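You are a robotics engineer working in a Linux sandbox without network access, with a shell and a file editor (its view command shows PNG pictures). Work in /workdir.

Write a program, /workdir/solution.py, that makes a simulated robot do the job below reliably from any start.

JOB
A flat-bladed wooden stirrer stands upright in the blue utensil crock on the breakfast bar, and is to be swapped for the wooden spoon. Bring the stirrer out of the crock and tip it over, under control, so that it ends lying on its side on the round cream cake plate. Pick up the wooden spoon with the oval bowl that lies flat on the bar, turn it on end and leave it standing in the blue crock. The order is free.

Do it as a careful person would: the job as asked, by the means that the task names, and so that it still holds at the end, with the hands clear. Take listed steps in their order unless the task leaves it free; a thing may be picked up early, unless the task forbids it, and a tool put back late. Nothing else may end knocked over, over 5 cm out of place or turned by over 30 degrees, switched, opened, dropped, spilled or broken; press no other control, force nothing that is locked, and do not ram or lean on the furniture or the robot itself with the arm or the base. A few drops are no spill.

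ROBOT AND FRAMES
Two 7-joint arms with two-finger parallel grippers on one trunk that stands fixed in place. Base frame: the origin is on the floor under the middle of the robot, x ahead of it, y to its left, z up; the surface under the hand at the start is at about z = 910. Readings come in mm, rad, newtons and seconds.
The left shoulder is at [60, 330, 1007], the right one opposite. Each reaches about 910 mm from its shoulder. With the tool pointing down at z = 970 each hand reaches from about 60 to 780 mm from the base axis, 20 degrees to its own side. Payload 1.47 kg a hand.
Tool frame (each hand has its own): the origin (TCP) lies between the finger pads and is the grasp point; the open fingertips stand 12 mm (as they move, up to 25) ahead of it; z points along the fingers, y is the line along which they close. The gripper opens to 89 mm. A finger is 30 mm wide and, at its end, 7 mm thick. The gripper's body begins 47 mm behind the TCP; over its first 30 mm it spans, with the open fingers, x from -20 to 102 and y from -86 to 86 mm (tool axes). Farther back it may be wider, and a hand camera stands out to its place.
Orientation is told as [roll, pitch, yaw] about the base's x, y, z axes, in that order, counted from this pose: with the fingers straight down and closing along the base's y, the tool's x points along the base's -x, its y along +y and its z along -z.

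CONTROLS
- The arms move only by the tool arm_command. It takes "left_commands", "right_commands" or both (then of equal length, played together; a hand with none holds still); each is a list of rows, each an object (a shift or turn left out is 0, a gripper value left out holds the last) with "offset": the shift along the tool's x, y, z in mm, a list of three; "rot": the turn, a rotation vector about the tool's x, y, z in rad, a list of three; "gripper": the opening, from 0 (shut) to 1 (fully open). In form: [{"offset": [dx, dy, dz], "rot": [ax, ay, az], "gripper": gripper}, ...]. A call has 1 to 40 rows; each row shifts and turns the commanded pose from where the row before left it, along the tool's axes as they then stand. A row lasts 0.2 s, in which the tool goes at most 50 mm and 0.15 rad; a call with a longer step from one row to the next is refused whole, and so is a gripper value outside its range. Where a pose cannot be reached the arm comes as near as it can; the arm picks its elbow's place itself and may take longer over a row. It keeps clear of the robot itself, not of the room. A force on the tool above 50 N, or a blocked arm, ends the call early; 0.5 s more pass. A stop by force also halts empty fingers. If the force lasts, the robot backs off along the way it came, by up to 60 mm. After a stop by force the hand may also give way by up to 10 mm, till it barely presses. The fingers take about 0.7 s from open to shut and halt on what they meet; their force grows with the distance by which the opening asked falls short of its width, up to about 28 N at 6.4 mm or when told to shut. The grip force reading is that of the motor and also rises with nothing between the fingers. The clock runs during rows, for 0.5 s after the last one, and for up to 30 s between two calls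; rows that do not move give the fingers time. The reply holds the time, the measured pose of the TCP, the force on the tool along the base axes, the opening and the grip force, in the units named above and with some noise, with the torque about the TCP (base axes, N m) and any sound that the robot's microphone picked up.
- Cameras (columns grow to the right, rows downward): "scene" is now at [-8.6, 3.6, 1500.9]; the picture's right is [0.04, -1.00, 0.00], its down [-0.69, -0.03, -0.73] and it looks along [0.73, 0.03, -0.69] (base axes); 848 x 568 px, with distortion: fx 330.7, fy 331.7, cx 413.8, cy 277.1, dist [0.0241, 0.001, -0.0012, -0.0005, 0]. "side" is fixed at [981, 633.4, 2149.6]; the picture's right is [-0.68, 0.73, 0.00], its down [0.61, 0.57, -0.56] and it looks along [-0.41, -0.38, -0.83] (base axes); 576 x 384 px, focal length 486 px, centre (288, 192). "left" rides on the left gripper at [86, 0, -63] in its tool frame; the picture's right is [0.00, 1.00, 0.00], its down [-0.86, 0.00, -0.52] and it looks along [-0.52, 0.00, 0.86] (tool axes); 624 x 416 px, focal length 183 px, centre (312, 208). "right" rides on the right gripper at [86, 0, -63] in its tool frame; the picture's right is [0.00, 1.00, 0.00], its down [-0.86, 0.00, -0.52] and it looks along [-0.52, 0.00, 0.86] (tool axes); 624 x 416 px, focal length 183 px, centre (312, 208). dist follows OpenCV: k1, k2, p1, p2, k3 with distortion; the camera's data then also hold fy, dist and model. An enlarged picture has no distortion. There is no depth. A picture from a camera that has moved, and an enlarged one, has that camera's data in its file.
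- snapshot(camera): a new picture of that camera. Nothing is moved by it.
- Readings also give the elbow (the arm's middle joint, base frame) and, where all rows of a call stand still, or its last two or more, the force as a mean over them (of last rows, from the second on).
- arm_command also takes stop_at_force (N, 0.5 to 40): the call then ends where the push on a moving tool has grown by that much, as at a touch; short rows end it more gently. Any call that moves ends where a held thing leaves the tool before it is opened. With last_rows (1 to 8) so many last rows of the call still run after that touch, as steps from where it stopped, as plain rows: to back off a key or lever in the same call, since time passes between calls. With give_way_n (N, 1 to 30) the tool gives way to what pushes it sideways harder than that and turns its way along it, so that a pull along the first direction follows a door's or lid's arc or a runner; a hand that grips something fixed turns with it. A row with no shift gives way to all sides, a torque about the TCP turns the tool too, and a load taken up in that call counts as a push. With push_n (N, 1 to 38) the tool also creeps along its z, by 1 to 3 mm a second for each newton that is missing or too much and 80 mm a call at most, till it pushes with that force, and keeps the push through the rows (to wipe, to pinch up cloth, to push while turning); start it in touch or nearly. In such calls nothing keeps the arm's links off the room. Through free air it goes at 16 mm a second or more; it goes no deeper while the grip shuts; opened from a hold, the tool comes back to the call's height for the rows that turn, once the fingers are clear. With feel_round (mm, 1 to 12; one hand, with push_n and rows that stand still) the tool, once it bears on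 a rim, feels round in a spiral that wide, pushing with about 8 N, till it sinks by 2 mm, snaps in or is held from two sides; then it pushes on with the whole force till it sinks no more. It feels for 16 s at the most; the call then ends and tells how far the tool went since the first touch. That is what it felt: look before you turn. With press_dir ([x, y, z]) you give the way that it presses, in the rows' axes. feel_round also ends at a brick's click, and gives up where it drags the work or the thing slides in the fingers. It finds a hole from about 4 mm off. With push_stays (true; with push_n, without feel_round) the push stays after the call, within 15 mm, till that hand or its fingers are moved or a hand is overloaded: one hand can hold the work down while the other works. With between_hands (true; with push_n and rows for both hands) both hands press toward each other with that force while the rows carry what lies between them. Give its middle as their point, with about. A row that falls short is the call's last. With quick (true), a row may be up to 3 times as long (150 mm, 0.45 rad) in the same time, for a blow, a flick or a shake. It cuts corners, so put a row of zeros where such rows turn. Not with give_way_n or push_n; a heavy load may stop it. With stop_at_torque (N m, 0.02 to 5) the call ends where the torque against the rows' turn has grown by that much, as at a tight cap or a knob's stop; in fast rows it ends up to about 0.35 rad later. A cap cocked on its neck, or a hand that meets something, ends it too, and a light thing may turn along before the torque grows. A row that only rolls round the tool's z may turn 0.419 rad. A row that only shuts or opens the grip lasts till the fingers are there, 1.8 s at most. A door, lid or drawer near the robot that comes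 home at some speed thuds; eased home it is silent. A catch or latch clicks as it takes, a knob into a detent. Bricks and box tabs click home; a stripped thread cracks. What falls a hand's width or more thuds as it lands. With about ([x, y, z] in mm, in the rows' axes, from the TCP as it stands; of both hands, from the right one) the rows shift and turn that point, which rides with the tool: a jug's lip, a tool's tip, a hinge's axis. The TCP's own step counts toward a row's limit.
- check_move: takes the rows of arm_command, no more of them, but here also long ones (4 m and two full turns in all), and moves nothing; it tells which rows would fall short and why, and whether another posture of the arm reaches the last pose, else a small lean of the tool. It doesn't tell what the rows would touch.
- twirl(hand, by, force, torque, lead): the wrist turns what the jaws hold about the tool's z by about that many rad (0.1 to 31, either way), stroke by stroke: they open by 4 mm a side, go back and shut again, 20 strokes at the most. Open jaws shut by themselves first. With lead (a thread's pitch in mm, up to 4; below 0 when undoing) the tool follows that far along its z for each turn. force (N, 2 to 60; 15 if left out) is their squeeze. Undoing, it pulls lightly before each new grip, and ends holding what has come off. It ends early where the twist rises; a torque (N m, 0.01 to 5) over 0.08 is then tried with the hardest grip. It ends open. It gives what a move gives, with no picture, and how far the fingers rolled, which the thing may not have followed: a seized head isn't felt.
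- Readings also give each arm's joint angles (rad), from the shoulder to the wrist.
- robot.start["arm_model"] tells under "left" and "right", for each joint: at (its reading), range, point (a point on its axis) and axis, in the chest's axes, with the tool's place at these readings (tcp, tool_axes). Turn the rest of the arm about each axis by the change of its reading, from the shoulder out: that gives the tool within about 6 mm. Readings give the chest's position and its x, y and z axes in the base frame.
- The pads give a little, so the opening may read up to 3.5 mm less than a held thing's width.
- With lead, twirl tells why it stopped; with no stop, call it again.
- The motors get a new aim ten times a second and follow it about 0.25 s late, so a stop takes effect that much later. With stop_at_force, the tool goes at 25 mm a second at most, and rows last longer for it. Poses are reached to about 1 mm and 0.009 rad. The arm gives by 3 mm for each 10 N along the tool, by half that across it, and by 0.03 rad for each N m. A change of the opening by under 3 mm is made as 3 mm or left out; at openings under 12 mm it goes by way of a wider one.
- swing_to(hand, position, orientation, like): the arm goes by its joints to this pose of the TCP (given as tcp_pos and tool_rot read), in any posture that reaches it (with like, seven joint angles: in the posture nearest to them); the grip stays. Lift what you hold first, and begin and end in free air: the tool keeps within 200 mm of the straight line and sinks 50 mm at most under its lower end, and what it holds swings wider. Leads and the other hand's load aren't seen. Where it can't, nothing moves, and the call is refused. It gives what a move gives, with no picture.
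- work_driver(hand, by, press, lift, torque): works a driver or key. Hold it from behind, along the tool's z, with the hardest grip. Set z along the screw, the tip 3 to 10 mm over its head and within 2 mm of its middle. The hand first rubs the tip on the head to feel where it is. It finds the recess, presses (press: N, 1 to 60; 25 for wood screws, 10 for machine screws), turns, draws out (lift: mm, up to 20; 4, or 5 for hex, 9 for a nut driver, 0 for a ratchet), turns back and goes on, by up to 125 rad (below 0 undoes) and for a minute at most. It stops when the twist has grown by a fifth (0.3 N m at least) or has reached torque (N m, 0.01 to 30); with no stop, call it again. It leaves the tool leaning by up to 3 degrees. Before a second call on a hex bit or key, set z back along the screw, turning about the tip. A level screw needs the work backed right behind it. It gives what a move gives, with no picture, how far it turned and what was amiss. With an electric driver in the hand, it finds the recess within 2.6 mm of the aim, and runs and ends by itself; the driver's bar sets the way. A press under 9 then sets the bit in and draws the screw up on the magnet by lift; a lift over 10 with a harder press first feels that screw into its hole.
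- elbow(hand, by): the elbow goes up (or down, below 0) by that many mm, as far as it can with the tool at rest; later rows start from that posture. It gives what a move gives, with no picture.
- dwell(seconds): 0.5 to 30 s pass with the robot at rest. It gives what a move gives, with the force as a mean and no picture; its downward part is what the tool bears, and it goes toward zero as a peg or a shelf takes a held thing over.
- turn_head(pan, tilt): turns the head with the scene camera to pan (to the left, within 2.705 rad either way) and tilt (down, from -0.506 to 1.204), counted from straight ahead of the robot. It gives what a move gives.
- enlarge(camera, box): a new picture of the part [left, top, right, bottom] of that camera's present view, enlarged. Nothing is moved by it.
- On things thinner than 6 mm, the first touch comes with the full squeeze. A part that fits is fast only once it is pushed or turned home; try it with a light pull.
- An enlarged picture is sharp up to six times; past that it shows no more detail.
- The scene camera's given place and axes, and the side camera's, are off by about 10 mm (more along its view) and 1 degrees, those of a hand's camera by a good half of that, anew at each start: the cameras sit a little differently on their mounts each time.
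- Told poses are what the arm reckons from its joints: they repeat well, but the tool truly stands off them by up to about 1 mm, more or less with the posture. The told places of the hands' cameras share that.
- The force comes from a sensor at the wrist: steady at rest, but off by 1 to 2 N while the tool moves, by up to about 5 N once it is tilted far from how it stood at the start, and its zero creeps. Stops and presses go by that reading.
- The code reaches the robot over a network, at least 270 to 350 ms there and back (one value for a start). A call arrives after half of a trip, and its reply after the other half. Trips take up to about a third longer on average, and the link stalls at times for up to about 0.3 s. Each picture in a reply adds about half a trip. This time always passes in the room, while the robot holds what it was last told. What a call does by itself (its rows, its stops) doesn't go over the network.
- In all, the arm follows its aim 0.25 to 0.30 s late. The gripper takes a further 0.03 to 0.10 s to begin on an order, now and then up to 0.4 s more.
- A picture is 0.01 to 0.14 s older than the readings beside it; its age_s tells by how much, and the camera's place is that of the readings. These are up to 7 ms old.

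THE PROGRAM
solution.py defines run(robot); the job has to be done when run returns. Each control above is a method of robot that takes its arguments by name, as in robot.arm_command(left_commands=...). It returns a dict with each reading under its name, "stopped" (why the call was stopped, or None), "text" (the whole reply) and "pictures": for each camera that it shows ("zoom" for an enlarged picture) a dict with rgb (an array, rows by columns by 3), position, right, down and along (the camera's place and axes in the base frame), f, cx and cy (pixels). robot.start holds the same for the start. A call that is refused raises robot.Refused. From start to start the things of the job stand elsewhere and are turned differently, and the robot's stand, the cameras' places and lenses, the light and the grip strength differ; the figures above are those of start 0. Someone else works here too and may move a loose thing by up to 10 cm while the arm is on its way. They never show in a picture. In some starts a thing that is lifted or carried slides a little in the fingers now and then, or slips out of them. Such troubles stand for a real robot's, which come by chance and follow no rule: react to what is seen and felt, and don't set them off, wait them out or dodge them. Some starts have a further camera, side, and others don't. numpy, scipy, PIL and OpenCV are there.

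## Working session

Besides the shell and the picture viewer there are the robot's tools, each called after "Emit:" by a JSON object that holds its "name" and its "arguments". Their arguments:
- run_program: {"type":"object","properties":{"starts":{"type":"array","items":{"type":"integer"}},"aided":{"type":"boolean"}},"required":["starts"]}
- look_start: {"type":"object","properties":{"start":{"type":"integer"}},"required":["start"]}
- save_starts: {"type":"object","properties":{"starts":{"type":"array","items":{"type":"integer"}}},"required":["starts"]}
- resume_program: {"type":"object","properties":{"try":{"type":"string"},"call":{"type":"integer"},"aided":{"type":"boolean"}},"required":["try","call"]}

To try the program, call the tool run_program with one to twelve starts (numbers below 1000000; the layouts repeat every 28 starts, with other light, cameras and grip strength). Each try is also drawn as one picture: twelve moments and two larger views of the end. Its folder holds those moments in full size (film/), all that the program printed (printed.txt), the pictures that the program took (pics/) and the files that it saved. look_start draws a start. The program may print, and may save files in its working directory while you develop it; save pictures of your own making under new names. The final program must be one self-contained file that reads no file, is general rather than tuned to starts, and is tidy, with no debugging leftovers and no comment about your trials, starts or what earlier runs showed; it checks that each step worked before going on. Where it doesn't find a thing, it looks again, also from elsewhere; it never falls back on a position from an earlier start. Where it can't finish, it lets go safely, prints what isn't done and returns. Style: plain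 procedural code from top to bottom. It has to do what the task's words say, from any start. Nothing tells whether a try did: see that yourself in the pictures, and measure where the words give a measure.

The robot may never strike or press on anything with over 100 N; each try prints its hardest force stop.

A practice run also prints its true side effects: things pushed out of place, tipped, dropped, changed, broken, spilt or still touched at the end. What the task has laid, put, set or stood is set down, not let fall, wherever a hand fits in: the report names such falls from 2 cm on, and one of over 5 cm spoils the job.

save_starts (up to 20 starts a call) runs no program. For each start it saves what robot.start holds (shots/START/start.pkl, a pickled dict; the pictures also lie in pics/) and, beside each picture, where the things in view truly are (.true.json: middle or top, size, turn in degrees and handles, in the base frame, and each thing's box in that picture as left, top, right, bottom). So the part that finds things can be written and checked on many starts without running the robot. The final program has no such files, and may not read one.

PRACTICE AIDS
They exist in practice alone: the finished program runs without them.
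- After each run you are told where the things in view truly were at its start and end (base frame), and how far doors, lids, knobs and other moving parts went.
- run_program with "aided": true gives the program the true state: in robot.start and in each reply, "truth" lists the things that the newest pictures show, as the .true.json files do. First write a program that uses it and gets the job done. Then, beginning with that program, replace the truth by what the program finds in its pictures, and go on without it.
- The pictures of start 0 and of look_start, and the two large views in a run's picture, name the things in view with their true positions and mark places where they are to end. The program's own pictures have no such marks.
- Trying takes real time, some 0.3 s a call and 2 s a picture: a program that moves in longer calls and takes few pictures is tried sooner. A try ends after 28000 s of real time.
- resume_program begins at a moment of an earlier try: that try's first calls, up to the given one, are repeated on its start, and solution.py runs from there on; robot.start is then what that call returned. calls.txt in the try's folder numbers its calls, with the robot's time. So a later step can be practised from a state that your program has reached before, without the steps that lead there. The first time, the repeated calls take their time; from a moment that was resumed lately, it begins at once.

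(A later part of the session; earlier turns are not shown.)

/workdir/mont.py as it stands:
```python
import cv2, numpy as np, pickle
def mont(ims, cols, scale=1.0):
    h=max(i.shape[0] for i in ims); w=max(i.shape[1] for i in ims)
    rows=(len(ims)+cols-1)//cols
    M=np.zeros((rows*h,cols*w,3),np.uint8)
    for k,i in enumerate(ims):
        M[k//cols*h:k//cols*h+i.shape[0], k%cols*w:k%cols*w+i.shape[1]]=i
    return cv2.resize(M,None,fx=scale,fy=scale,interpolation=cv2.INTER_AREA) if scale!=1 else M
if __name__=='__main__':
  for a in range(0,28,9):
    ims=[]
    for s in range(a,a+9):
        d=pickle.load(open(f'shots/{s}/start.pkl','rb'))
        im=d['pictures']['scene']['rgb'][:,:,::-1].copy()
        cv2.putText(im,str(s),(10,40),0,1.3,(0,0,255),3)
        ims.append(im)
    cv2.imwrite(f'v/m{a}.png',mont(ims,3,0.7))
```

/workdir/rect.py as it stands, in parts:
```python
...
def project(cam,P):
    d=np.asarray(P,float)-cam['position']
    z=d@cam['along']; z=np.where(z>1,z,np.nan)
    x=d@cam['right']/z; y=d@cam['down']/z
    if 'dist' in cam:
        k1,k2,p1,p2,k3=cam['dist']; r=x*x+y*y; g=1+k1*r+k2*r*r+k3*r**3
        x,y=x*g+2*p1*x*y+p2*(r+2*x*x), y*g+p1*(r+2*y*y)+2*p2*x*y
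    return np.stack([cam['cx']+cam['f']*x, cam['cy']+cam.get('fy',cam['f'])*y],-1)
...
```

View /workdir/v/a.png

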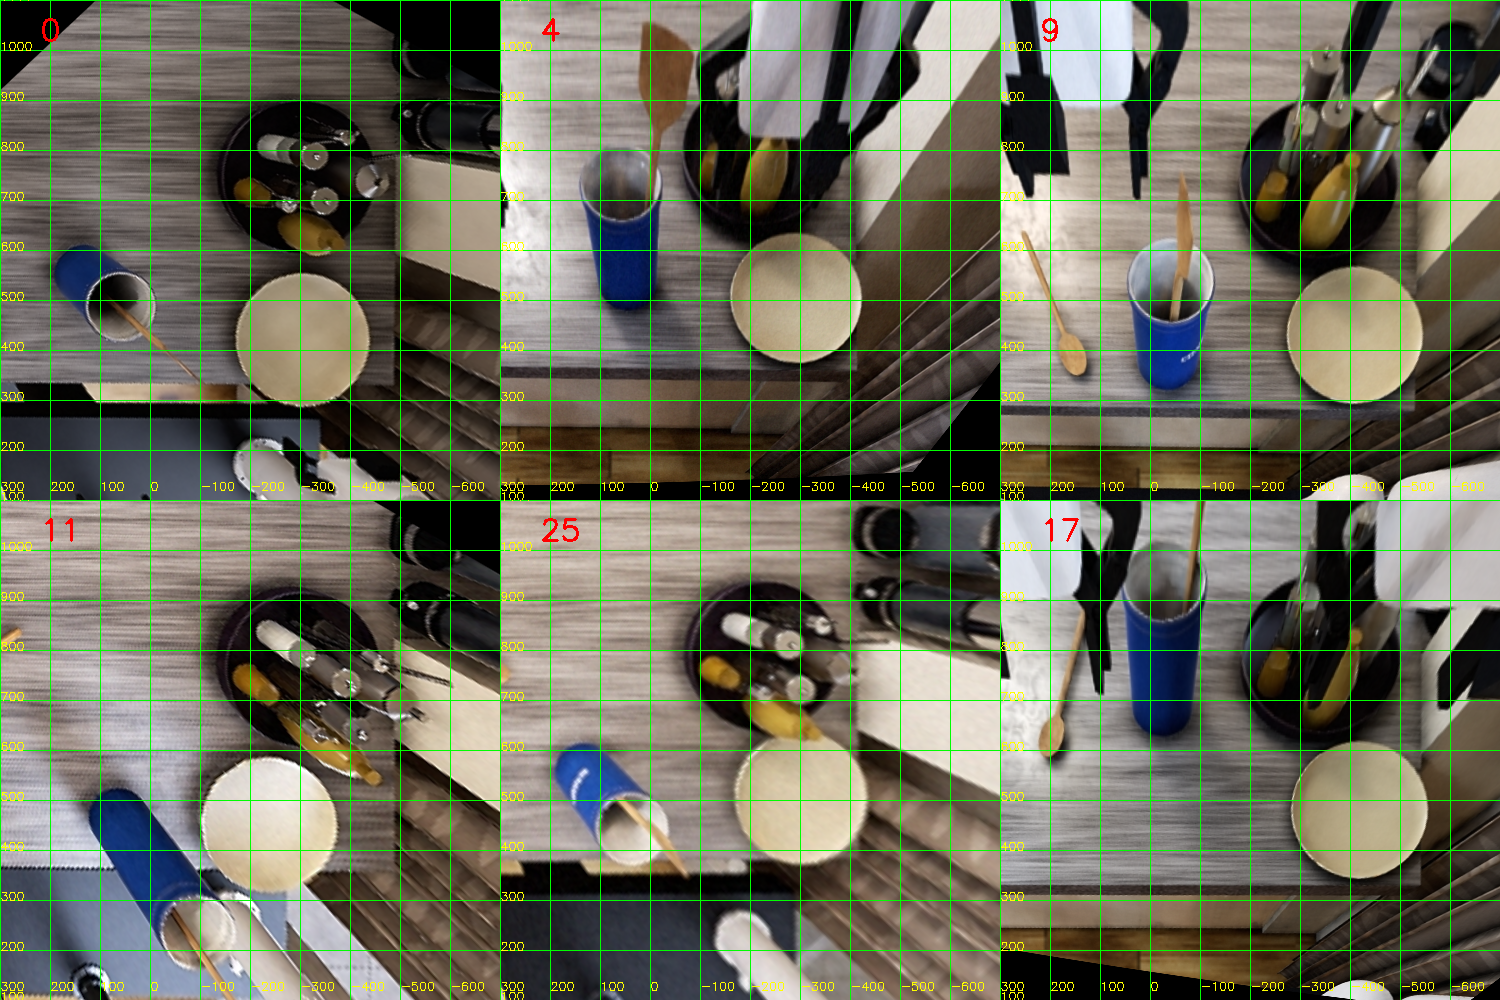

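```bash
cd /workdir; mkdir -p src; cat > src/kin0.py <<'E'
import numpy as np
from scipy.spatial.transform import Rotation as Rot
UP = np.array([0.0, 0.0, 1.0])
TOOL_DOWN = np.diag([-1.0, 1.0, -1.0])
def unit(v):
    v = np.asarray(v, float)
    return v / np.linalg.norm(v, axis=-1, keepdims=True)
def turn(axis, degrees):
    return Rot.from_rotvec(unit(axis) * np.radians(degrees)).as_matrix()
def heading(degrees):
    return np.array([np.cos(np.radians(degrees)), np.sin(np.radians(degrees)), 0.0])
def frame(z, x):
    z=unit(z); x=unit(np.asarray(x,float)-z*(z@x))
    return np.c_[x,np.cross(z,x),z]
def rot_of(rpy): return Rot.from_euler('xyz', rpy).as_matrix() @ TOOL_DOWN
def rpy_of(R): return Rot.from_matrix(R @ TOOL_DOWN).as_euler('xyz').tolist()
def arm_of(start, hand):
    m = start['arm_model'][hand]
    chest = np.array(start['chest position']); A = np.array(start['chest axes'])
    axis = unit(np.array(m['axis']) @ A)
    K = np.cross(np.eye(3)[None], axis[:, None, :])
    return dict(hand=hand, at=np.array(m['at']), low=np.array(m['range'])[:, 0], high=np.array(m['range'])[:, 1],
                point=np.array(m['point']) @ A + chest, axis=axis, K=K, KK=K @ K,
                tcp=np.array(m['tcp']) @ A + chest, tool=(np.array(m['tool_axes']) @ A).T)
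def forward(arm, q):
    d = np.atleast_2d(q) - arm['at']
    R, t = np.tile(np.eye(3), (len(d), 1, 1)), np.zeros((len(d), 3))
    points, axes = [], []
    for i in range(7):
        points.append(R @ arm['point'][i] + t); axes.append(R @ arm['axis'][i])
        R = R @ (np.eye(3) + np.sin(d[:, i])[:, None, None] * arm['K'][i] + (1 - np.cos(d[:, i]))[:, None, None] * arm['KK'][i])
        t = points[-1] - R @ arm['point'][i]
    return R @ arm['tcp'] + t, R @ arm['tool'], np.stack(points, 1), np.stack(axes, 1)
def inverse(arm, p, R, q, rounds=30, rest=None):
    q = np.array(np.atleast_2d(q), float)
    for k in range(rounds + 1):
        tcp, tool, points, axes = forward(arm, q)
        e = np.c_[(p - tcp) / 300, Rot.from_matrix(R @ tool.transpose(0, 2, 1)).as_rotvec()]
        if k == rounds: break
        J = np.concatenate([np.cross(axes, tcp[:, None] - points) / 300, axes], 2)
        inv = J @ np.linalg.inv(J.transpose(0, 2, 1) @ J + 1e-3 * np.eye(6))
        step = np.einsum('nij,nj->ni', inv, e)
        if rest is not None and k < rounds - 6:
            pull = 0.3*(rest - q)
            step += pull - np.einsum('nij,nkj,nk->ni', inv, J, pull)
        step *= np.minimum(1, 0.4 / (np.abs(step).max(1, keepdims=True) + 1e-9))
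        q = np.clip(q + step, arm['low'] + 0.1, arm['high'] - 0.1)
    return q, np.linalg.norm(e, axis=1) < 0.004
E
python3 - <<'E'
import sys; sys.path.insert(0,'src')
from kin0 import *
import pickle,time
d=pickle.load(open('shots/0/start.pkl','rb'))
L=pickle.load(open('runs/003_start0/log.pkl','rb'))
for h in ['left','right']:
    a=arm_of(d,h)
    for t,r in L:
        if 'left_tcp_pos' in r:
            p,R,pts,ax=forward(a,r[h+'_joint angles'])
            print(h,t,np.round(p[0]-r[h+'_tcp_pos'],1),np.round(Rot.from_matrix(R[0].T@rot_of(r[h+'_tool_rot'])).as_rotvec(),3),np.round(pts[0,3]-r[h+'_elbow']))
a=arm_of(d,'right')
rest=np.array([0.3,-0.2,0,1.5,0,1.2,0])
for P,z in [([380,-100,1250],[.6,.7,-.3]),([450,60,1150],[.7,.7,-.3]),([450,160,1150],[.7,-.7,-.3]),([560,60,1150],[-.7,.7,-.3]),([450,-10,1320],[.7,.7,-1]),([550,-260,1100],[1,0,0])]:
    q,ok=inverse(a,np.array(P),frame(z,UP),rest,40,rest); print(P,z,np.round(q,2),ok)
t=time.time(); inverse(a,np.array(P),frame(z,UP),np.tile(rest,(2000,1)),30,rest); print(time.time()-t)
E
```

```text
left move [0.1 0.2 0.4] [-0.001 -0.    -0.   ] [ 1.  0. -0.]
left swing L [ 0.6 -0.5  0.4] [0.002 0.001 0.   ] [ 1. -1.  1.]
left swing R [ 0.5 -0.4  0.5] [-0.001  0.001  0.   ] [-0. -0.  0.]
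left head [ 0.5 -0.5  0.5] [-0.001  0.001  0.   ] [-0. -0.  0.]
left dwell [ 0.5 -0.5  0.5] [-0.001  0.001  0.   ] [-0. -0.  0.]
right move [ 0.  -0.4  0.5] [ 0.     0.001 -0.   ] [-1. -0.  1.]
right swing L [ 0.  -0.4  0.4] [ 0.     0.001 -0.   ] [-1. -0.  1.]
right swing R [ 0.   0.1 -0.2] [-0.001  0.001  0.   ] [0. 0. 0.]
right head [-0.2 -0.2 -0.3] [-0.     0.001  0.   ] [0. 0. 0.]
right dwell [-0.2 -0.1 -0.3] [-0.     0.001  0.   ] [0. 0. 0.]
[380, -100, 1250] [0.6, 0.7, -0.3] [[ 0.89 -1.   -0.24  2.63  0.16  0.26 -0.38]] [ True]
[450, 60, 1150] [0.7, 0.7, -0.3] [[ 0.64 -0.25  0.1   2.5  -0.14 -0.39  0.14]] [ True]
[450, 160, 1150] [0.7, -0.7, -0.3] [[ 1.58  1.01 -0.9   0.71 -0.53  1.82  1.58]] [False]
[560, 60, 1150] [-0.7, 0.7, -0.3] [[ 0.22  1.24  0.92  0.17  0.45  2.02 -1.44]] [False]
[450, -10, 1320] [0.7, 0.7, -1] [[ 0.51 -0.33  0.11  1.7   0.18  1.   -0.2 ]] [ True]
[550, -260, 1100] [1, 0, 0] [[ 0.29 -0.04  0.03  2.74  0.35 -1.16 -0.15]] [ True]
0.6259126663208008
```

```bash
cd /workdir; cat > src/exp.py <<'E'
import pickle, time
LOG=[]
CAM=np.array([86,0,-63.])
def run(robot):
    now=dict(robot.start)
    arms={h:arm_of(robot.start,h) for h in ('left','right')}
    def tr(tag,f,**k):
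        try: r=f(**k)
        except robot.Refused as e: print('REFUSED',tag,e); return
        now.update({a:b for a,b in r.items() if a!='pictures'}); LOG.append((tag,dict(now,pictures=r['pictures'])))
        if 'time' in r: print(tag,r['time'],r['stopped'],*[(r[h+'_tcp_pos'],r[h+'_force'],r[h+'_opening'],r[h+'_grasp_force'],r[h+'_joint angles']) for h in arms if h in str(k)])
        return r
    rest=np.array([0.3,-0.2,0,1.5,0,1.2,0])
    def swing(h,p,R,rest=rest):
        q,ok=inverse(arms[h],np.array(p,float),R,now[h+'_joint angles'],60,rest)
        print('plan',np.round(q,2),ok)
        return tr('swing',robot.swing_to,hand=h,position=[float(v) for v in p],orientation=rpy_of(R),like=q[0].tolist())
    def rows(h,rs,**k): return tr('rows',robot.arm_command,**{h+'_commands':rs},**k)
    def snap(c): tr('snap '+c,robot.snapshot,camera=c)
    def zoom(c,b): tr('zoom '+c,robot.enlarge,camera=c,box=b)
    def tool(az,down): return frame(heading(az)*np.cos(np.radians(down))-UP*np.sin(np.radians(down)),UP+0.01*heading(az))
    swing('left',[300,450,1250],TOOL_DOWN,None)
    swing('right',[374,-150,1300],turn(UP,-90)@TOOL_DOWN,None)
    swing('right',[374,-150,1300],turn(UP,-160)@TOOL_DOWN,None)
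    T=np.array([507,103,1130.])
    for az,down,dist in [(45,30,170),(85,20,150),(10,25,150),(-10,15,130),(45,10,130)]:
        R=tool(az,down)
        swing('right',T-R[:,2]*dist+UP*20,R)
        snap('right'); zoom('right',[222,100,402,290])
    swing('right',[430,-100,1200],tool(20,10))
    swing('right',[480,-260,1120],tool(0,0)); snap('right'); zoom('right',[200,60,424,260]); snap('scene')
    swing('right',[420,-300,1200],tool(0,60)); snap('right')
    c=np.array([520,379,916.]); a=heading(-162); g=c+a*50
    R=frame(-UP,a)
    swing('left',g+UP*150,R,None); snap('left')
    rows('left',[dict(offset=[0,0,25],gripper=0.5)]*4); snap('left')
    rows('left',[dict(offset=[0,0,7])]*2)
    r=rows('left',[dict(offset=[0,0,1.5])]*20,stop_at_force=4); print(r['text'])
    snap('left'); zoom('scene',[200,245,330,360])
    rows('left',[dict(offset=[0,0,-2.5])])
    rows('left',[dict(gripper=0)]); snap('left'); zoom('scene',[200,245,330,360])
    rows('left',[dict(offset=[0,0,-20])]*5); snap('left')
    swing('left',[470,330,1200],tool(-100,60),None)
    swing('left',[480,250,1330],tool(-60,10),None); snap('left'); snap('scene'); snap('side'); snap('right')
    zoom('scene',[100,0,400,200])
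    pickle.dump(LOG,open('log.pkl','wb'))
E
cat src/kin0.py src/exp.py > solution.py
```

```text
(no output)
```

Emit:
{"name": "run_program", "arguments": {"starts": [0], "aided": true}}

```text
start 0: the program ran to its end; ended at 61 s after 46 calls; force stops 0; side effects: pot of utensils wooden spoon1 is still touched; picture: runs/004_start0/film.png
truly, at the start (base frame, mm): wooden spatula middle [513.0, 110.0, 1068.0], turned -132.0 degrees; cake plate middle [427.0, -283.0, 919.0], turned -3.0 degrees; wooden spoon middle [520.0, 379.0, 918.0], turned -162.0 degrees; utensil crock middle [548.0, 142.0, 990.0], turned 2.0 degrees; honey pot middle [647.0, -264.0, 975.0], turned 180.0 degrees; oil cruet middle [716.0, -178.0, 985.0], turned 180.0 degrees; pepper grinder middle [725.0, -241.0, 979.0], turned 180.0 degrees
truly, at the end (base frame, mm): wooden spatula middle [513.0, 110.0, 1068.0], turned -132.0 degrees; cake plate middle [427.0, -283.0, 919.0], turned -3.0 degrees; wooden spoon middle [485.0, 241.0, 1277.0], turned -60.0 degrees; honey pot middle [647.0, -264.0, 975.0], turned 180.0 degrees; utensil crock middle [548.0, 142.0, 990.0], turned 2.0 degrees; pepper grinder middle [725.0, -241.0, 979.0], turned 180.0 degrees; oil cruet middle [716.0, -178.0, 985.0], turned 180.0 degrees; oil pourer middle [773.0, -350.0, 980.0], turned 136.0 degrees; cruet tray middle [750.0, -265.0, 923.0], turned 180.0 degrees
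 -0.01, 2.189, -0.079, 1.173, 0.14])
plan [[ 1.15 -0.48 -0.99  1.97 -0.4   1.46 -2.56]] [ True]
swing 37.7 None ([472.2, 363.3, 1065.8], [-0.1, 0.0, 0.0], 88.8, 0.0, [1.114, -0.454, -0.965, 1.974, -0.37, 1.449, -2.587])
rows 40.7 None ([472.0, 362.3, 966.0], [-0.1, 0.3, -0.3], 43.9, 0.1, [1.131, -0.435, -1.082, 2.225, -0.417, 1.161, -2.564])
rows 42.6 None ([472.2, 362.9, 951.9], [0.0, 0.2, -0.1], 43.9, 0.2, [1.141, -0.415, -1.112, 2.253, -0.415, 1.115, -2.571])
rows 46.3 stopped in row 15 (left hand): the force on the tool changed by as much as was asked; the commanded pose now lies on the row's line, as far along as the tool got ([472.5, 363.2, 933.6], [0.0, 0.2, 0.6], 43.9, 0.0, [1.159, -0.389, -1.152, 2.286, -0.41, 1.056, -2.581])
time: 46.3
left_tcp_pos: [472.5, 363.2, 933.6]
left_tool_rot: [0.0, -0.002, 0.314]
left_force: [0.0, 0.2, 0.6]
left_wrist_torque: [-0.04, -0.01, 0.0]
left_opening: 43.9
left_grasp_force: 0.0
left_joint angles: [1.159, -0.389, -1.152, 2.286, -0.41, 1.056, -2.581]
left_elbow: [67.0, 433.0, 1285.9]
right_tcp_pos: [419.6, -300.0, 1200.0]
right_tool_rot: [0.003, 0.522, -3.141]
right_force: [0.5, -0.7, -0.1]
right_wrist_torque: [0.11, 0.07, 0.08]
right_opening: 88.8
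right_grasp_force: 0.1
right_joint angles: [0.136, -0.738, -0.009, 2.19, -0.079, 1.173, 0.14]
right_elbow: [-96.9, -351.9, 1259.0]
left joints allow a turn about the tool's z of: [0.873, -5.934]
chest position: [-0.0, -0.2, 1007.2]
chest axes: [[1.0, 0.0, 0.0], [0.0, 1.0, 0.0], [0.0, 0.0, 1.0]]
head pan, tilt: [0.038, 0.759]
hardest press of base, trunk or arm so far: 54 N
stops so far: 1
stopped in row 15 (left hand): the force on the tool changed by as much as was asked; the commanded pose now lies on the row's line, as far along as the tool got
rows 48.4 None ([472.4, 363.4, 935.8], [-0.1, 0.2, -0.2], 43.9, 0.1, [1.155, -0.393, -1.147, 2.283, -0.41, 1.061, -2.58])
rows 49.9 None ([472.3, 363.3, 935.7], [0.0, 0.5, -0.1], 11.6, 27.9, [1.155, -0.393, -1.147, 2.283, -0.41, 1.061, -2.58])
rows 53.5 None ([472.1, 363.9, 1036.0], [0.2, 0.2, -0.5], 11.6, 27.2, [1.098, -0.457, -0.981, 2.061, -0.384, 1.361, -2.576])
plan [[ 1.1  -0.11 -1.3   1.46  0.4   1.88 -1.84]] [ True]
swing 56.0 None ([469.9, 329.7, 1199.8], [0.0, 0.0, -0.8], 11.6, 28.1, [1.052, -0.093, -1.269, 1.459, 0.417, 1.89, -1.854])
plan [[ 0.7  -0.72 -0.62  2.1   0.89  0.9  -1.33]] [ True]
swing 58.4 None ([480.7, 249.7, 1329.4], [-0.4, 0.3, -0.3], 11.6, 28.0, [0.288, -0.567, -0.41, 2.073, 1.148, 1.127, -1.461])
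```

```bash
cd /workdir; head -30 runs/004_start0/printed.txt | cut -c1-220; python3 - <<'E'
import pickle,cv2
from mont import mont
L=pickle.load(open('runs/004_start0/log.pkl','rb'))
ims=[]
for k,(t,r) in enumerate(L):
    if 'hardest' in r['text']: print(k,t,[l for l in r['text'].split('\n') if 'hardest' in l])
    for c,p in r['pictures'].items():
        im=p['rgb'][:,:,::-1].copy(); im=cv2.resize(im,(624,416)); cv2.putText(im,f'{k} {t}',(5,25),0,.8,(0,0,255),2); ims.append(im)
print(len(ims))
cv2.imwrite('v/a.png',mont(ims[:12],3)); cv2.imwrite('v/b.png',mont(ims[12:],3,0.9))
print(L[-1][1]['truth'])
E
```

```text
plan [[ 0.96 -0.79 -0.57  1.61 -0.49  2.18 -2.9 ]] [ True]
swing 2.2 None ([300.1, 448.7, 1249.9], [0.1, 0.2, 0.2], 88.8, 0.1, [0.96, -0.787, -0.571, 1.607, -0.483, 2.175, -2.902])
plan [[ 0.72 -0.07 -0.18  1.09 -0.01  2.12 -1.04]] [ True]
swing 5.0 None ([374.3, -150.0, 1299.9], [-0.2, -0.1, 0.0], 88.8, 0.1, [0.717, -0.065, -0.176, 1.089, -0.016, 2.117, -1.038])
plan [[ 0.68 -0.07 -0.14  1.09 -0.01  2.12  0.18]] [ True]
swing 7.4 None ([374.3, -149.9, 1299.7], [-0.1, 0.1, -0.1], 88.8, 0.1, [0.653, -0.061, -0.12, 1.086, -0.01, 2.121, 0.176])
plan [[ 0.68 -0.62  0.08  2.36  0.18  0.35 -0.16]] [ True]
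swing 10.5 None ([402.9, -0.7, 1235.0], [1.4, 0.3, 0.6], 88.8, 0.1, [0.702, -0.62, 0.056, 2.365, 0.15, 0.349, -0.136])
plan [[ 1.83 -0.88 -1.12  2.11  0.24  0.61 -1.11]] [ True]
swing 14.0 stopped (right hand): the arm was blocked (forearm on something outside); the commanded pose is now the measured one ([408.5, -23.6, 1272.8], [1.2, 0.5, 0.7], 88.8, 0.0, [0.806, -0.658, -0.093, 2.304, 0.3, 0.4
plan [[-0.21 -0.82  1.    2.15 -0.08  0.55  0.85]] [ True]
swing 17.5 None ([373.3, 79.2, 1213.4], [0.7, -0.7, -0.2], 88.8, 0.1, [-0.208, -0.82, 1.004, 2.152, -0.075, 0.552, 0.838])
plan [[-0.67 -1.25  1.26  1.86  0.17  0.82  1.03]] [ True]
swing 20.3 None ([383.5, 125.0, 1183.7], [0.2, -1.1, -1.0], 88.8, 0.1, [-0.548, -0.806, 1.422, 1.845, -0.504, 0.899, 1.471])
plan [[ 0.69 -0.44  0.    2.68 -0.18 -0.51  0.14]] [ True]
swing 24.3 None ([416.8, 12.7, 1172.6], [1.4, 0.3, 0.4], 88.8, 0.0, [1.072, -0.454, -0.206, 2.679, 0.243, -0.51, -0.281])
plan [[ 0.12 -0.82  0.47  2.78  0.17 -0.24  0.19]] [ True]
swing 27.5 None ([430.0, -99.8, 1199.9], [0.9, 0.0, 0.0], 88.8, 0.0, [0.131, -0.82, 0.464, 2.78, 0.175, -0.253, 0.178])
plan [[ 0.13 -0.36  0.31  2.95  0.48 -1.05 -0.14]] [ True]
solution.py:79: UserWarning: Gimbal lock detected. Setting third angle to zero since it is not possible to uniquely determine all angles.
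  swing('right',[480,-260,1120],tool(0,0)); snap('right'); zoom('right',[200,60,424,260]); snap('scene')
swing 29.4 None ([480.0, -260.5, 1120.4], [0.3, -1.0, -1.2], 88.8, 0.0, [0.119, -0.367, 0.307, 2.957, 0.471, -1.04, -0.134])
plan [[ 0.15 -0.74 -0.02  2.19 -0.09  1.17  0.15]] [ True]
swing 34.5 None ([419.7, -300.1, 1200.4], [0.3, -0.7, 0.1], 88.8, 0.1, [0.136, -0.737, -0.01, 2.189, -0.079, 1.173, 0.14])
plan [[ 1.15 -0.48 -0.99  1.97 -0.4   1.46 -2.56]] [ True]
swing 37.7 None ([472.2, 363.3, 1065.8], [-0.1, 0.0, 0.0], 88.8, 0.0, [1.114, -0.454, -0.965, 1.974, -0.37, 1.449, -2.587])
rows 40.7 None ([472.0, 362.3, 966.0], [-0.1, 0.3, -0.3], 43.9, 0.1, [1.131, -0.435, -1.082, 2.225, -0.417, 1.161, -2.564])
rows 42.6 None ([472.2, 362.9, 951.9], [0.0, 0.2, -0.1], 43.9, 0.2, [1.141, -0.415, -1.112, 2.253, -0.415, 1.115, -2.571])
rows 46.3 stopped in row 15 (left hand): the force on the tool changed by as much as was asked; the commanded pose now lies on the row's line, as far along as the tool got ([472.5, 363.2, 933.6], [0.0, 0.2, 0.6], 43.9, 0
time: 46.3
6 swing ['hardest press of base, trunk or arm so far: 54 N']
9 swing ['hardest press of base, trunk or arm so far: 54 N']
12 swing ['hardest press of base, trunk or arm so far: 54 N']
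15 swing ['hardest press of base, trunk or arm so far: 54 N']
18 swing ['hardest press of base, trunk or arm so far: 54 N']
19 swing ['hardest press of base, trunk or arm so far: 54 N']
23 swing ['hardest press of base, trunk or arm so far: 54 N']
25 swing ['hardest press of base, trunk or arm so far: 54 N']
27 rows ['hardest press of base, trunk or arm so far: 54 N']
29 rows ['hardest press of base, trunk or arm so far: 54 N']
30 rows ['hardest press of base, trunk or arm so far: 54 N']
33 rows ['hardest press of base, trunk or arm so far: 54 N']
34 rows ['hardest press of base, trunk or arm so far: 54 N']
37 rows ['hardest press of base, trunk or arm so far: 54 N']
39 swing ['hardest press of base, trunk or arm so far: 54 N']
40 swing ['hardest press of base, trunk or arm so far: 54 N']
26
[{'name': 'wooden spatula', 'centre': [513.0, 110.0, 1068.0], 'size': [297.0, 57.0, 11.0], 'yaw': -132.0, 'tilt': 91, 'foot_top_z': [917.0, 1219.0], 'handles': [[518.0, 116.0, 1007.0]]}, {'name': 'cake plate', 'centre': [427.0, -283.0, 919.0], 'size': [262.0, 255.0, 19.0], 'yaw': -3.0, 'tilt': 0, 'foot_top_z': [910.0, 929.0]}, {'name': 'wooden spoon', 'centre': [485.0, 241.0, 1277.0], 'size': [299.0, 48.0, 16.0], 'yaw': -60.0, 'tilt': 80, 'foot_top_z': [1128.0, 1425.0], 'handles': [[481.0, 249.0, 1218.0]]}, {'name': 'honey pot', 'centre': [647.0, -264.0, 975.0], 'size': [72.0, 72.0, 120.0], 'yaw': 180.0, 'tilt': 0, 'foot_top_z': [915.0, 1035.0]}, {'name': 'utensil crock', 'centre': [548.0, 142.0, 990.0], 'size': [125.0, 122.0, 160.0], 'yaw': 2.0, 'tilt': 0, 'foot_top_z': [910.0, 1070.0]}, {'name': 'pepper grinder', 'centre': [725.0, -241.0, 979.0], 'size': [54.0, 54.0, 129.0], 'yaw': 180.0, 'tilt': 0, 'foot_top_z': [915.0, 1044.0]}, {'name': 'oil cruet', 'centre': [716.0, -178.0, 985.0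], 'size': [56.0, 56.0, 139.0], 'yaw': 180.0, 'tilt': 0, 'foot_top_z': [915.0, 1054.0]}, {'name': 'oil pourer', 'centre': [773.0, -350.0, 980.0], 'size': [118.0, 76.0, 130.0], 'yaw': 136.0, 'tilt': 0, 'foot_top_z': [915.0, 1045.0]}, {'name': 'cruet tray', 'centre': [750.0, -265.0, 923.0], 'size': [300.0, 292.0, 27.0], 'yaw': 180.0, 'tilt': 0, 'foot_top_z': [910.0, 937.0]}]
```

View /workdir/v/a.png

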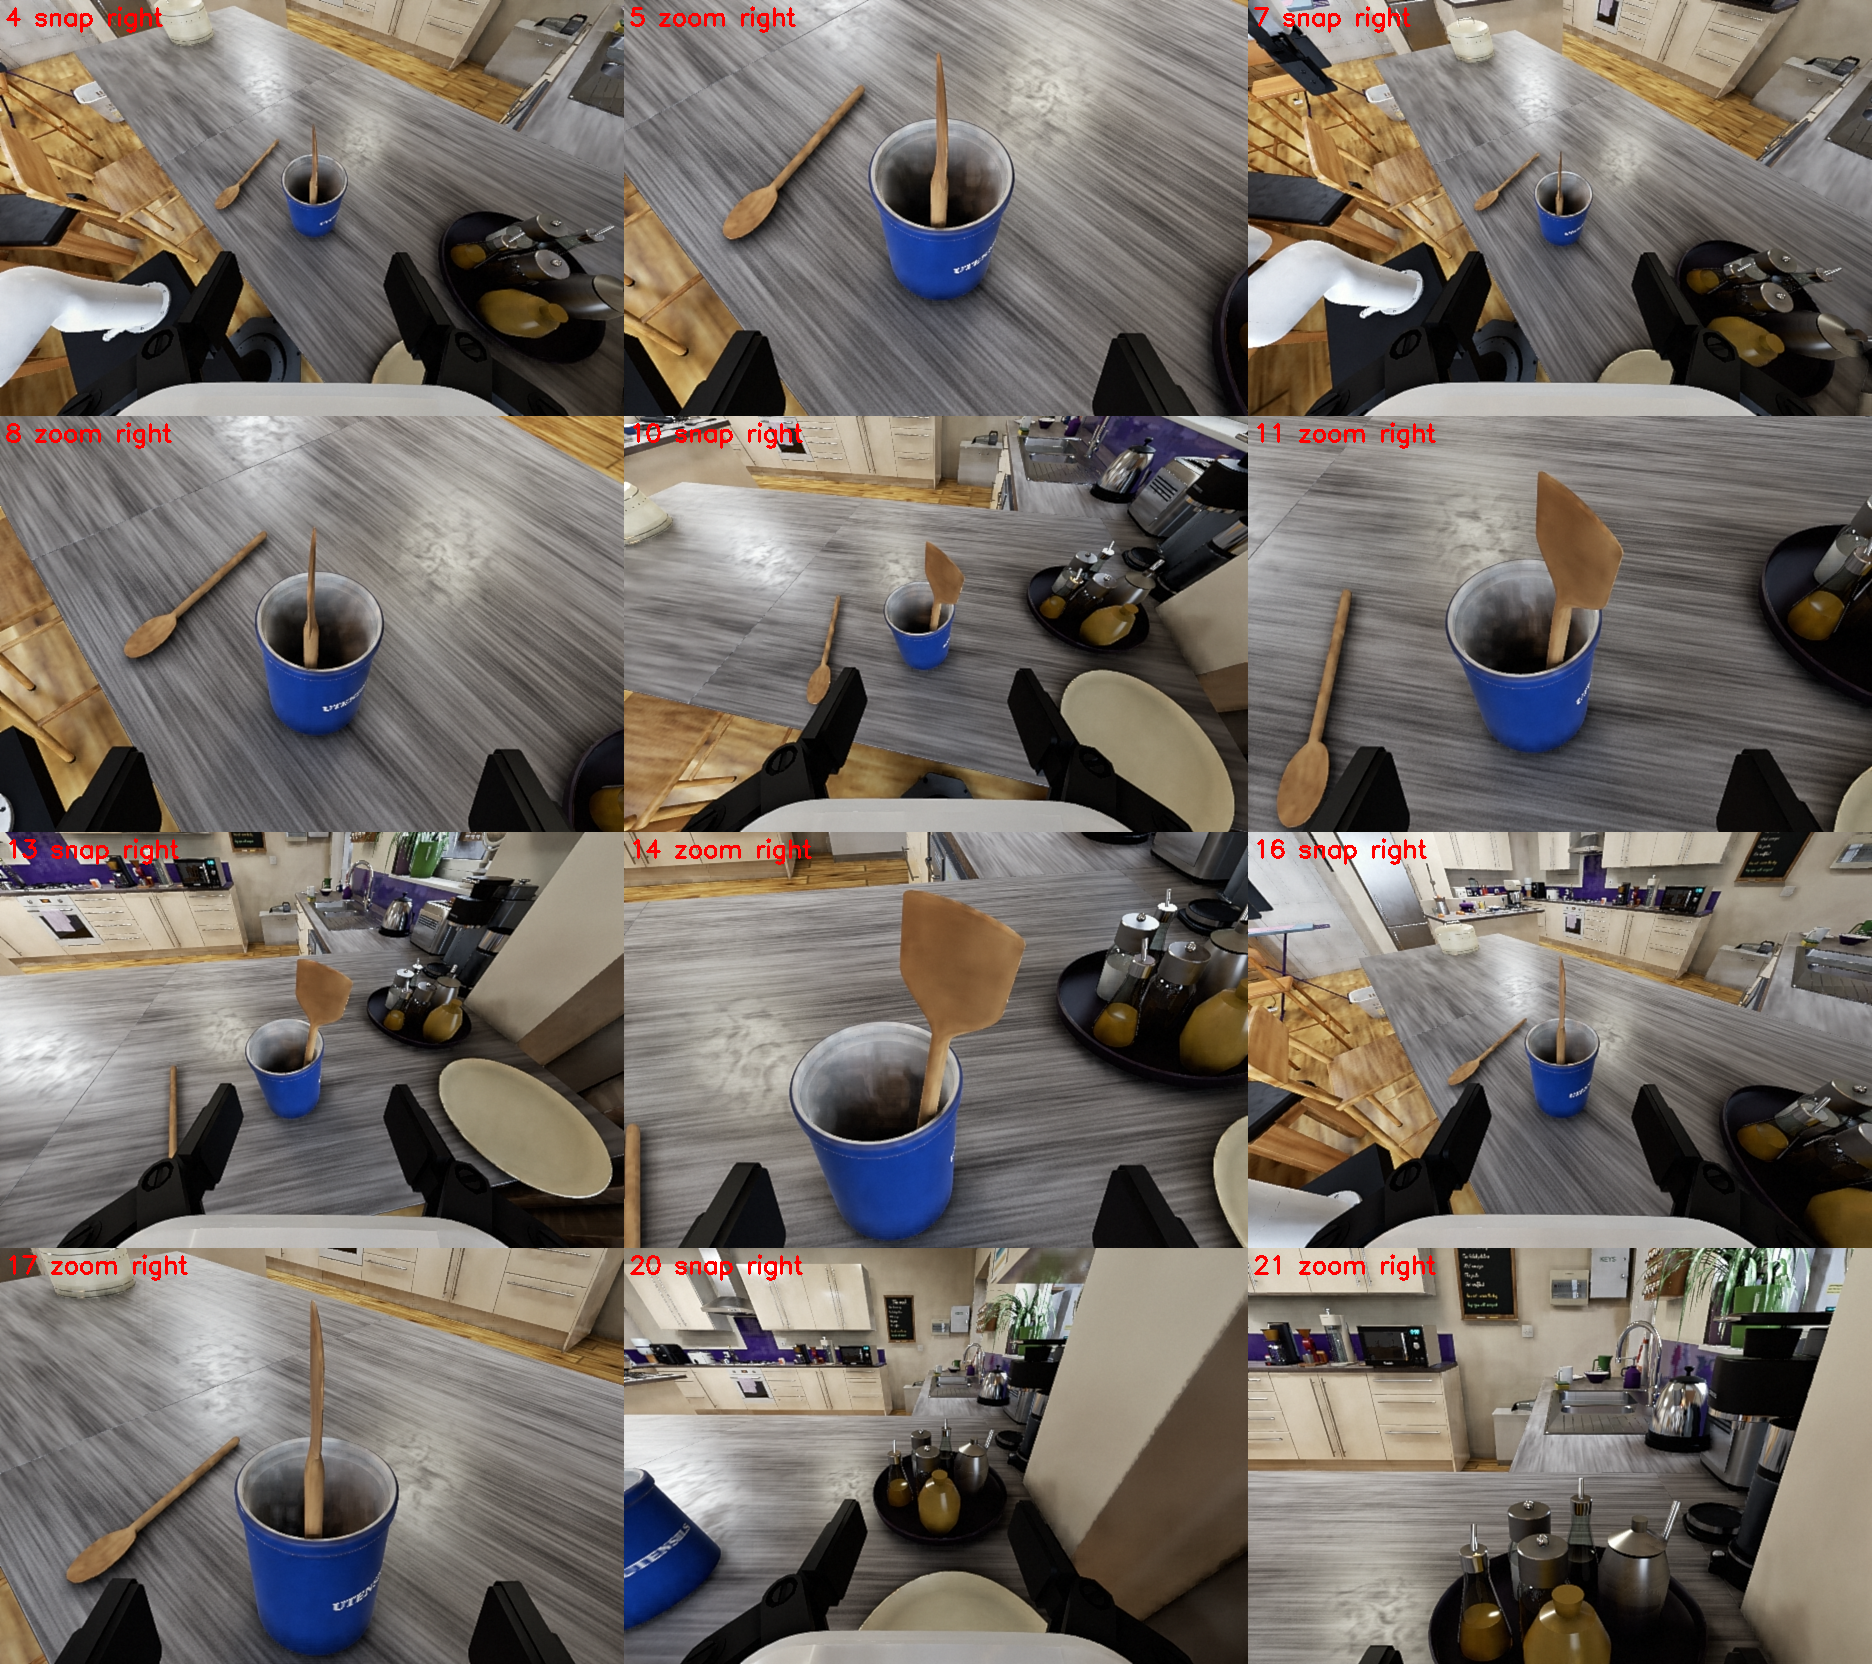

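View /workdir/v/b.png

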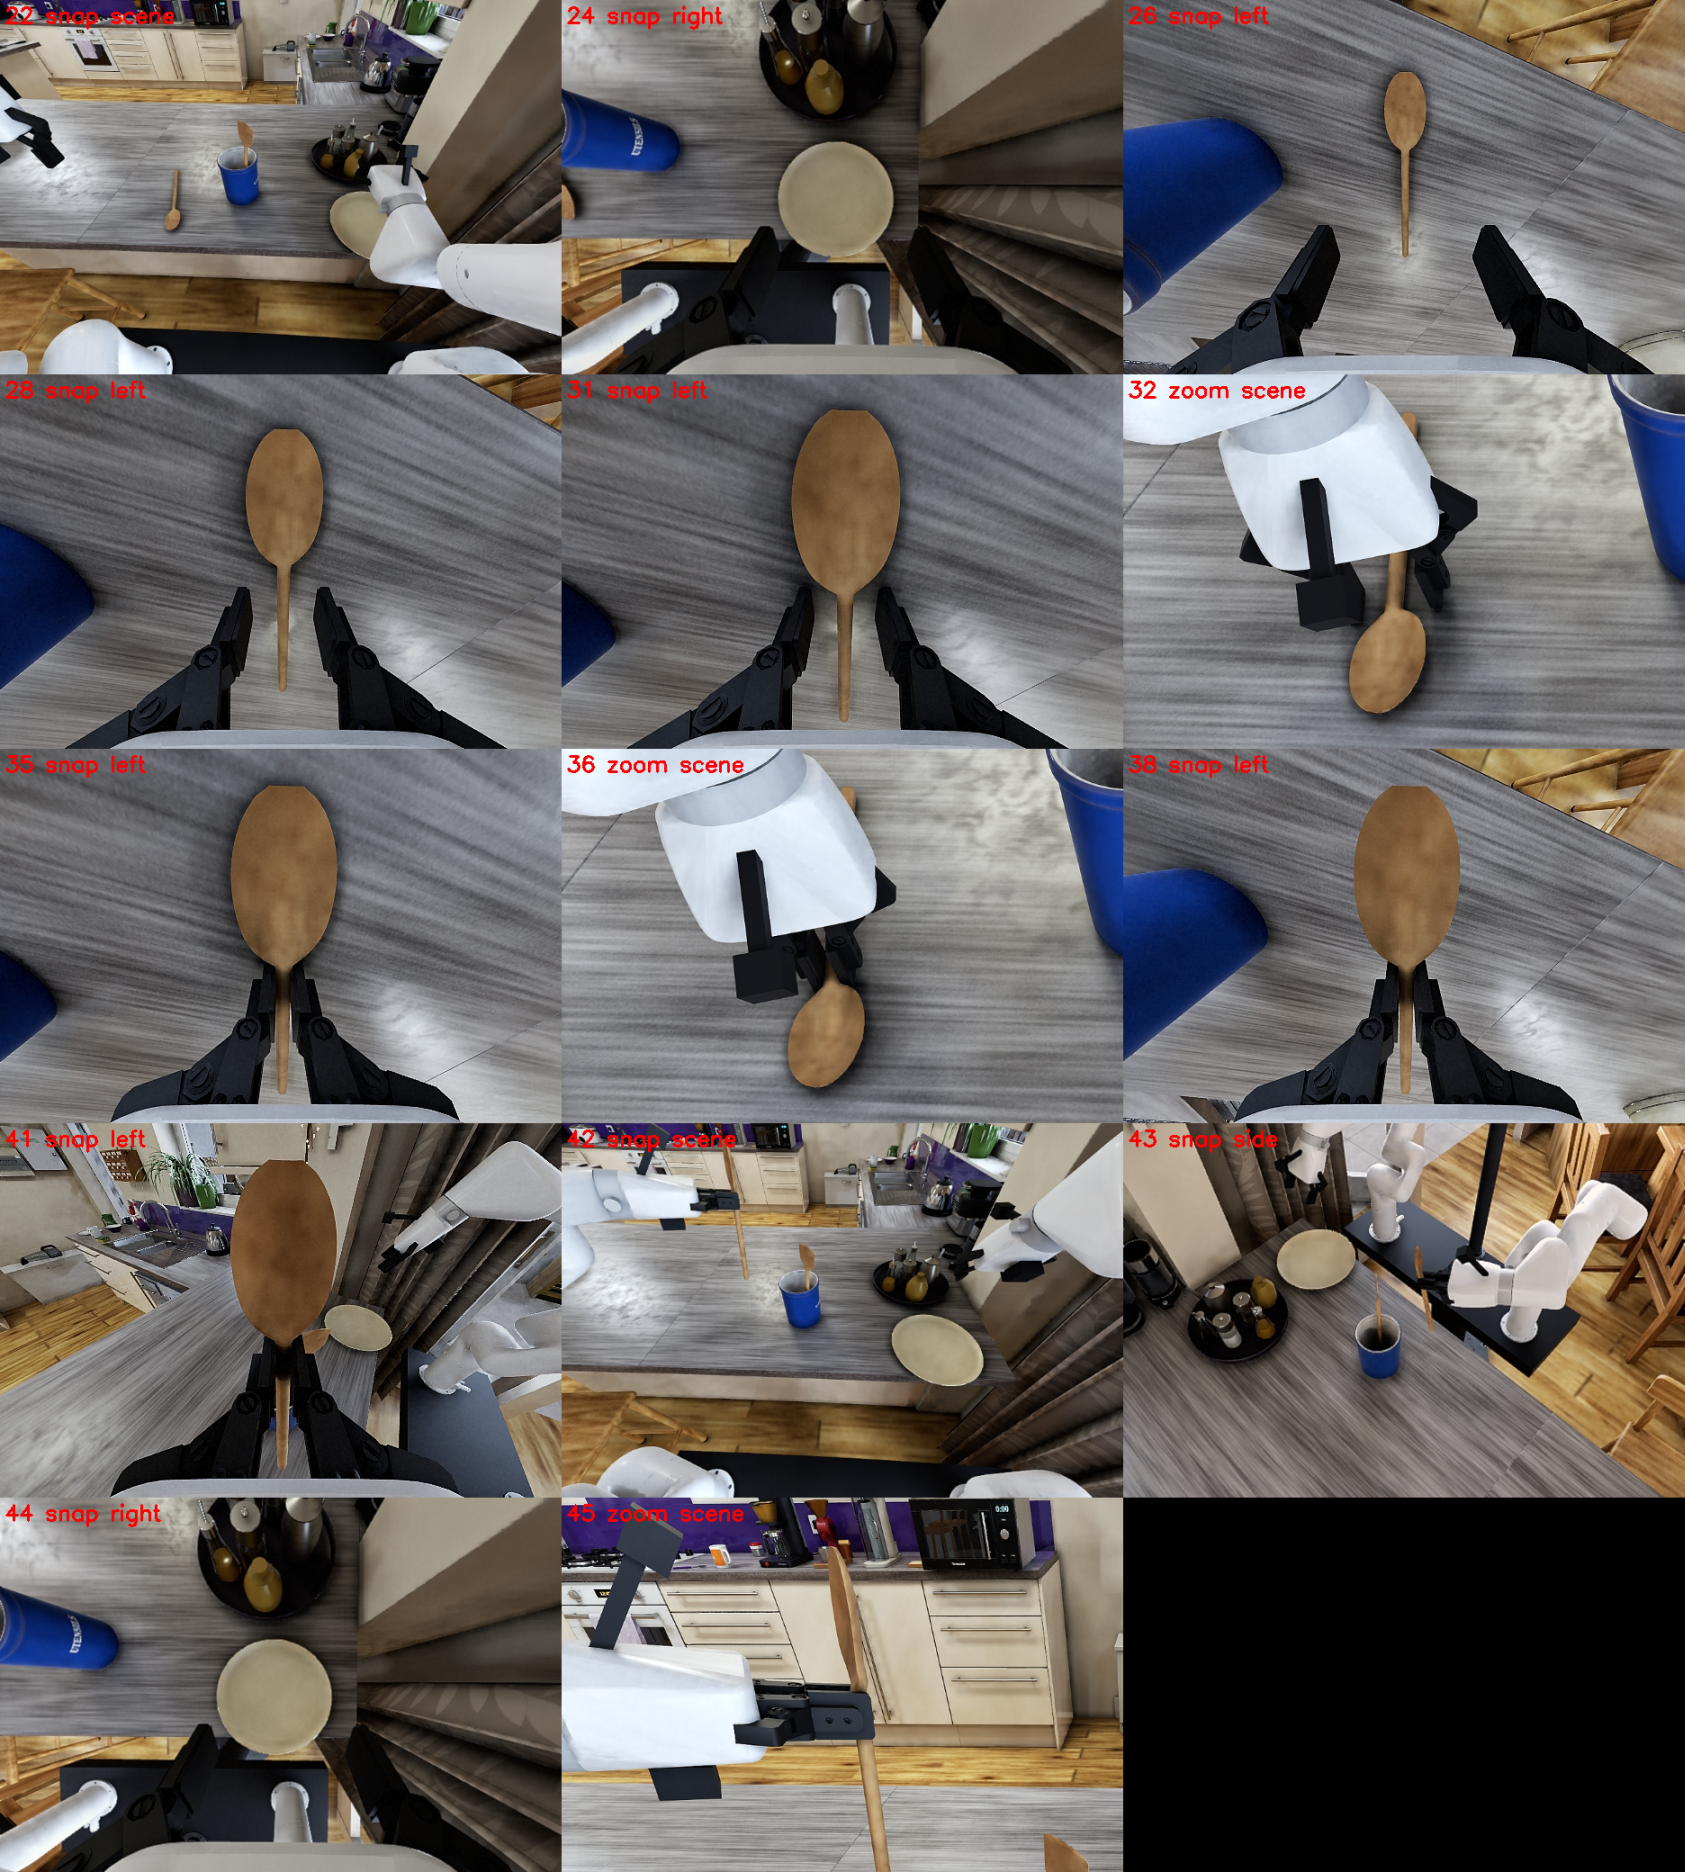

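```bash
cd /workdir; cat > ba.py <<'E'
import sys; sys.path.insert(0,'src')
from kin0 import *
from rect import project
import pickle,cv2
from scipy.optimize import least_squares
def corrected(cam,x):
    A=np.c_[cam['right'],cam['down'],cam['along']]; B=A@Rot.from_rotvec(x[3:]).as_matrix()
    return dict(cam,position=cam['position']+A@x[:3],right=B[:,0],down=B[:,1],along=B[:,2])
def rays(cam,uv):
    uv=np.asarray(uv,float)
    return unit(cam['along']+((uv[...,0:1]-cam['cx'])*cam['right']+(uv[...,1:2]-cam['cy'])*cam['down'])/cam['f'])
def calib(pics):
    sift=cv2.SIFT_create(4000,contrastThreshold=0.02); F=[]
    for p in pics:
        g=cv2.resize(cv2.cvtColor(p['rgb'],cv2.COLOR_RGB2GRAY),None,fx=2,fy=2,interpolation=cv2.INTER_CUBIC)
        k,d=sift.detectAndCompute(g,None); F.append(((np.array([a.pt for a in k])+0.25)/2,d))
    M=[]
    for i in range(len(pics)):
        for j in range(i):
            if np.linalg.norm(pics[i]['position']-pics[j]['position'])<30: continue
            m=[a for a,b in cv2.BFMatcher().knnMatch(F[i][1],F[j][1],2) if a.distance<0.7*b.distance]
            if len(m)<10: continue
            u=F[i][0][[a.queryIdx for a in m]]; v=F[j][0][[a.trainIdx for a in m]]
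            k=np.linalg.norm(u-v,axis=1)>4
            M.append((i,j,u[k],v[k]))
    def res(x):
        C=[corrected(p,x) for p in pics]; out=[]
        for i,j,u,v in M:
            a,b=rays(C[i],u),rays(C[j],v); t=unit(C[i]['position']-C[j]['position'])
            n1=np.cross(t,a); n2=np.cross(t,b)
            out.append(np.sum(n1*b,1)/np.sqrt(np.sum(n1*n1,1)+np.sum(n2*n2,1))*183)
        return np.concatenate(out)
    x=np.zeros(6)
    for s in (2,0.5,0.2): x=least_squares(res,x,loss='cauchy',f_scale=s,x_scale=[1,1,1,.003,.003,.003]).x
    r=res(x); print(len(r),np.median(np.abs(r)),np.round(x[:3],1),np.round(np.degrees(x[3:]),2))
    return x
def tri(cams,uvs):
    A=np.zeros((3,3));b=np.zeros(3)
    for c,u in zip(cams,uvs):
        d=rays(c,u);P=np.eye(3)-np.outer(d,d);A+=P;b+=P@c['position']
    p=np.linalg.solve(A,b); return p,[np.round(project(c,p)-u,1) for c,u in zip(cams,uvs)]
if __name__=='__main__':
    L=pickle.load(open('runs/004_start0/log.pkl','rb')); d=pickle.load(open('shots/0/start.pkl','rb'))
    L0=pickle.load(open('runs/003_start0/log.pkl','rb'))
    X={}
    for h in ('right','left'):
        X[h]=calib([r['pictures'][h] for t,r in L+L0 if h in r['pictures']]+[d['pictures'][h]])
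    pickle.dump(X,open('x0.pkl','wb'))
    a=arm_of(d,'right'); q=L[6][1]['right_joint angles']; print(q)
    p,R,pts,ax=forward(a,q); print(np.round(pts[0])); print('F',pts[0,4]-342.5*ax[0,4], 'ax4',ax[0,3])
    # differential IK prediction
    for LL,i,j in [(L,25,27),(L,27,29),(L,34,37)]:
        al=arm_of(d,'left'); r0,r1=LL[i][1],LL[j][1]; q=r0['left_joint angles']
        for t in np.linspace(0,1,11)[1:]:
            q,ok=inverse(al,np.array(r0['left_tcp_pos'])*(1-t)+t*np.array(r1['left_tcp_pos']),rot_of(r1['left_tool_rot']),q,5)
        print(np.round(q-r1['left_joint angles'],3))
E
python3 ba.py
```

```text
3173 0.21073816066751067 [-0.5 -2.  -2.3] [-0.2  -0.29 -0.28]
2108 0.2559401196649141 [ -2.6  47.2 -67.2] [ 0.48 -0.01  0.08]
[0.806, -0.658, -0.093, 2.304, 0.3, 0.415, -0.419]
[[  60. -330. 1007.]
 [  60. -330. 1007.]
 [ -64. -459. 1239.]
 [ -32. -433. 1271.]
 [ 228. -203. 1322.]
 [ 228. -203. 1322.]
 [ 325. -129. 1341.]]
F [ -24.67482094 -432.28003798 1348.19733192] ax4 [-0.66720701  0.74270453  0.05678716]
[[-0.009  0.005  0.005  0.003  0.005 -0.004 -0.005]]
[[ 0.001 -0.005 -0.001  0.001 -0.003  0.001  0.001]]
[[ 0.008 -0.008 -0.005  0.001 -0.007  0.002  0.005]]
```

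```bash
cd /workdir; python3 - <<'E'
from ba import *
from mont import mont
L=pickle.load(open('runs/004_start0/log.pkl','rb')); d=pickle.load(open('shots/0/start.pkl','rb'))
X=pickle.load(open('x0.pkl','rb'))
X['left']=calib([L[26][1]['pictures']['left'],L[28][1]['pictures']['left'],d['pictures']['left'],pickle.load(open('runs/003_start0/log.pkl','rb'))[5][1]['pictures']['left']])
# side camera pictures of the arm at 2x
ims=[]
for k in (43,):
    im=L[k][1]['pictures']['side']['rgb'][:,:,::-1]; ims.append(cv2.resize(im,None,fx=1.6,fy=1.6,interpolation=cv2.INTER_CUBIC))
im=L[41][1]['pictures']['left']['rgb'][:,:,::-1]; ims.append(cv2.resize(im,None,fx=1.47,fy=1.47,interpolation=cv2.INTER_CUBIC))
for s in (9,25):
    dd=pickle.load(open(f'shots/{s}/start.pkl','rb')); c=dd['pictures']['side']; im=cv2.resize(c['rgb'][:,:,::-1],None,fx=1.6,fy=1.6,interpolation=cv2.INTER_CUBIC)
    for h in ('left','right'):
        a=arm_of(dd,h); p,R,pts,ax=forward(a,dd[h+'_joint angles'])
        P=np.r_[pts[0,[0,2,3]],[pts[0,4]-342.5*ax[0,4]*(1 if h=='right' else -1)],pts[0,[4,6]],p]
        uv=(project(c,P)*1.6).astype(np.int32); cv2.polylines(im,[uv],False,(0,0,255),1)
    ims.append(im)
cv2.imwrite('v/a.png',mont(ims,2))
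E
```

```text
409 0.24536529184699524 [  4.4  64.4 -91.6] [ 0.72  0.1  -0.17]
```

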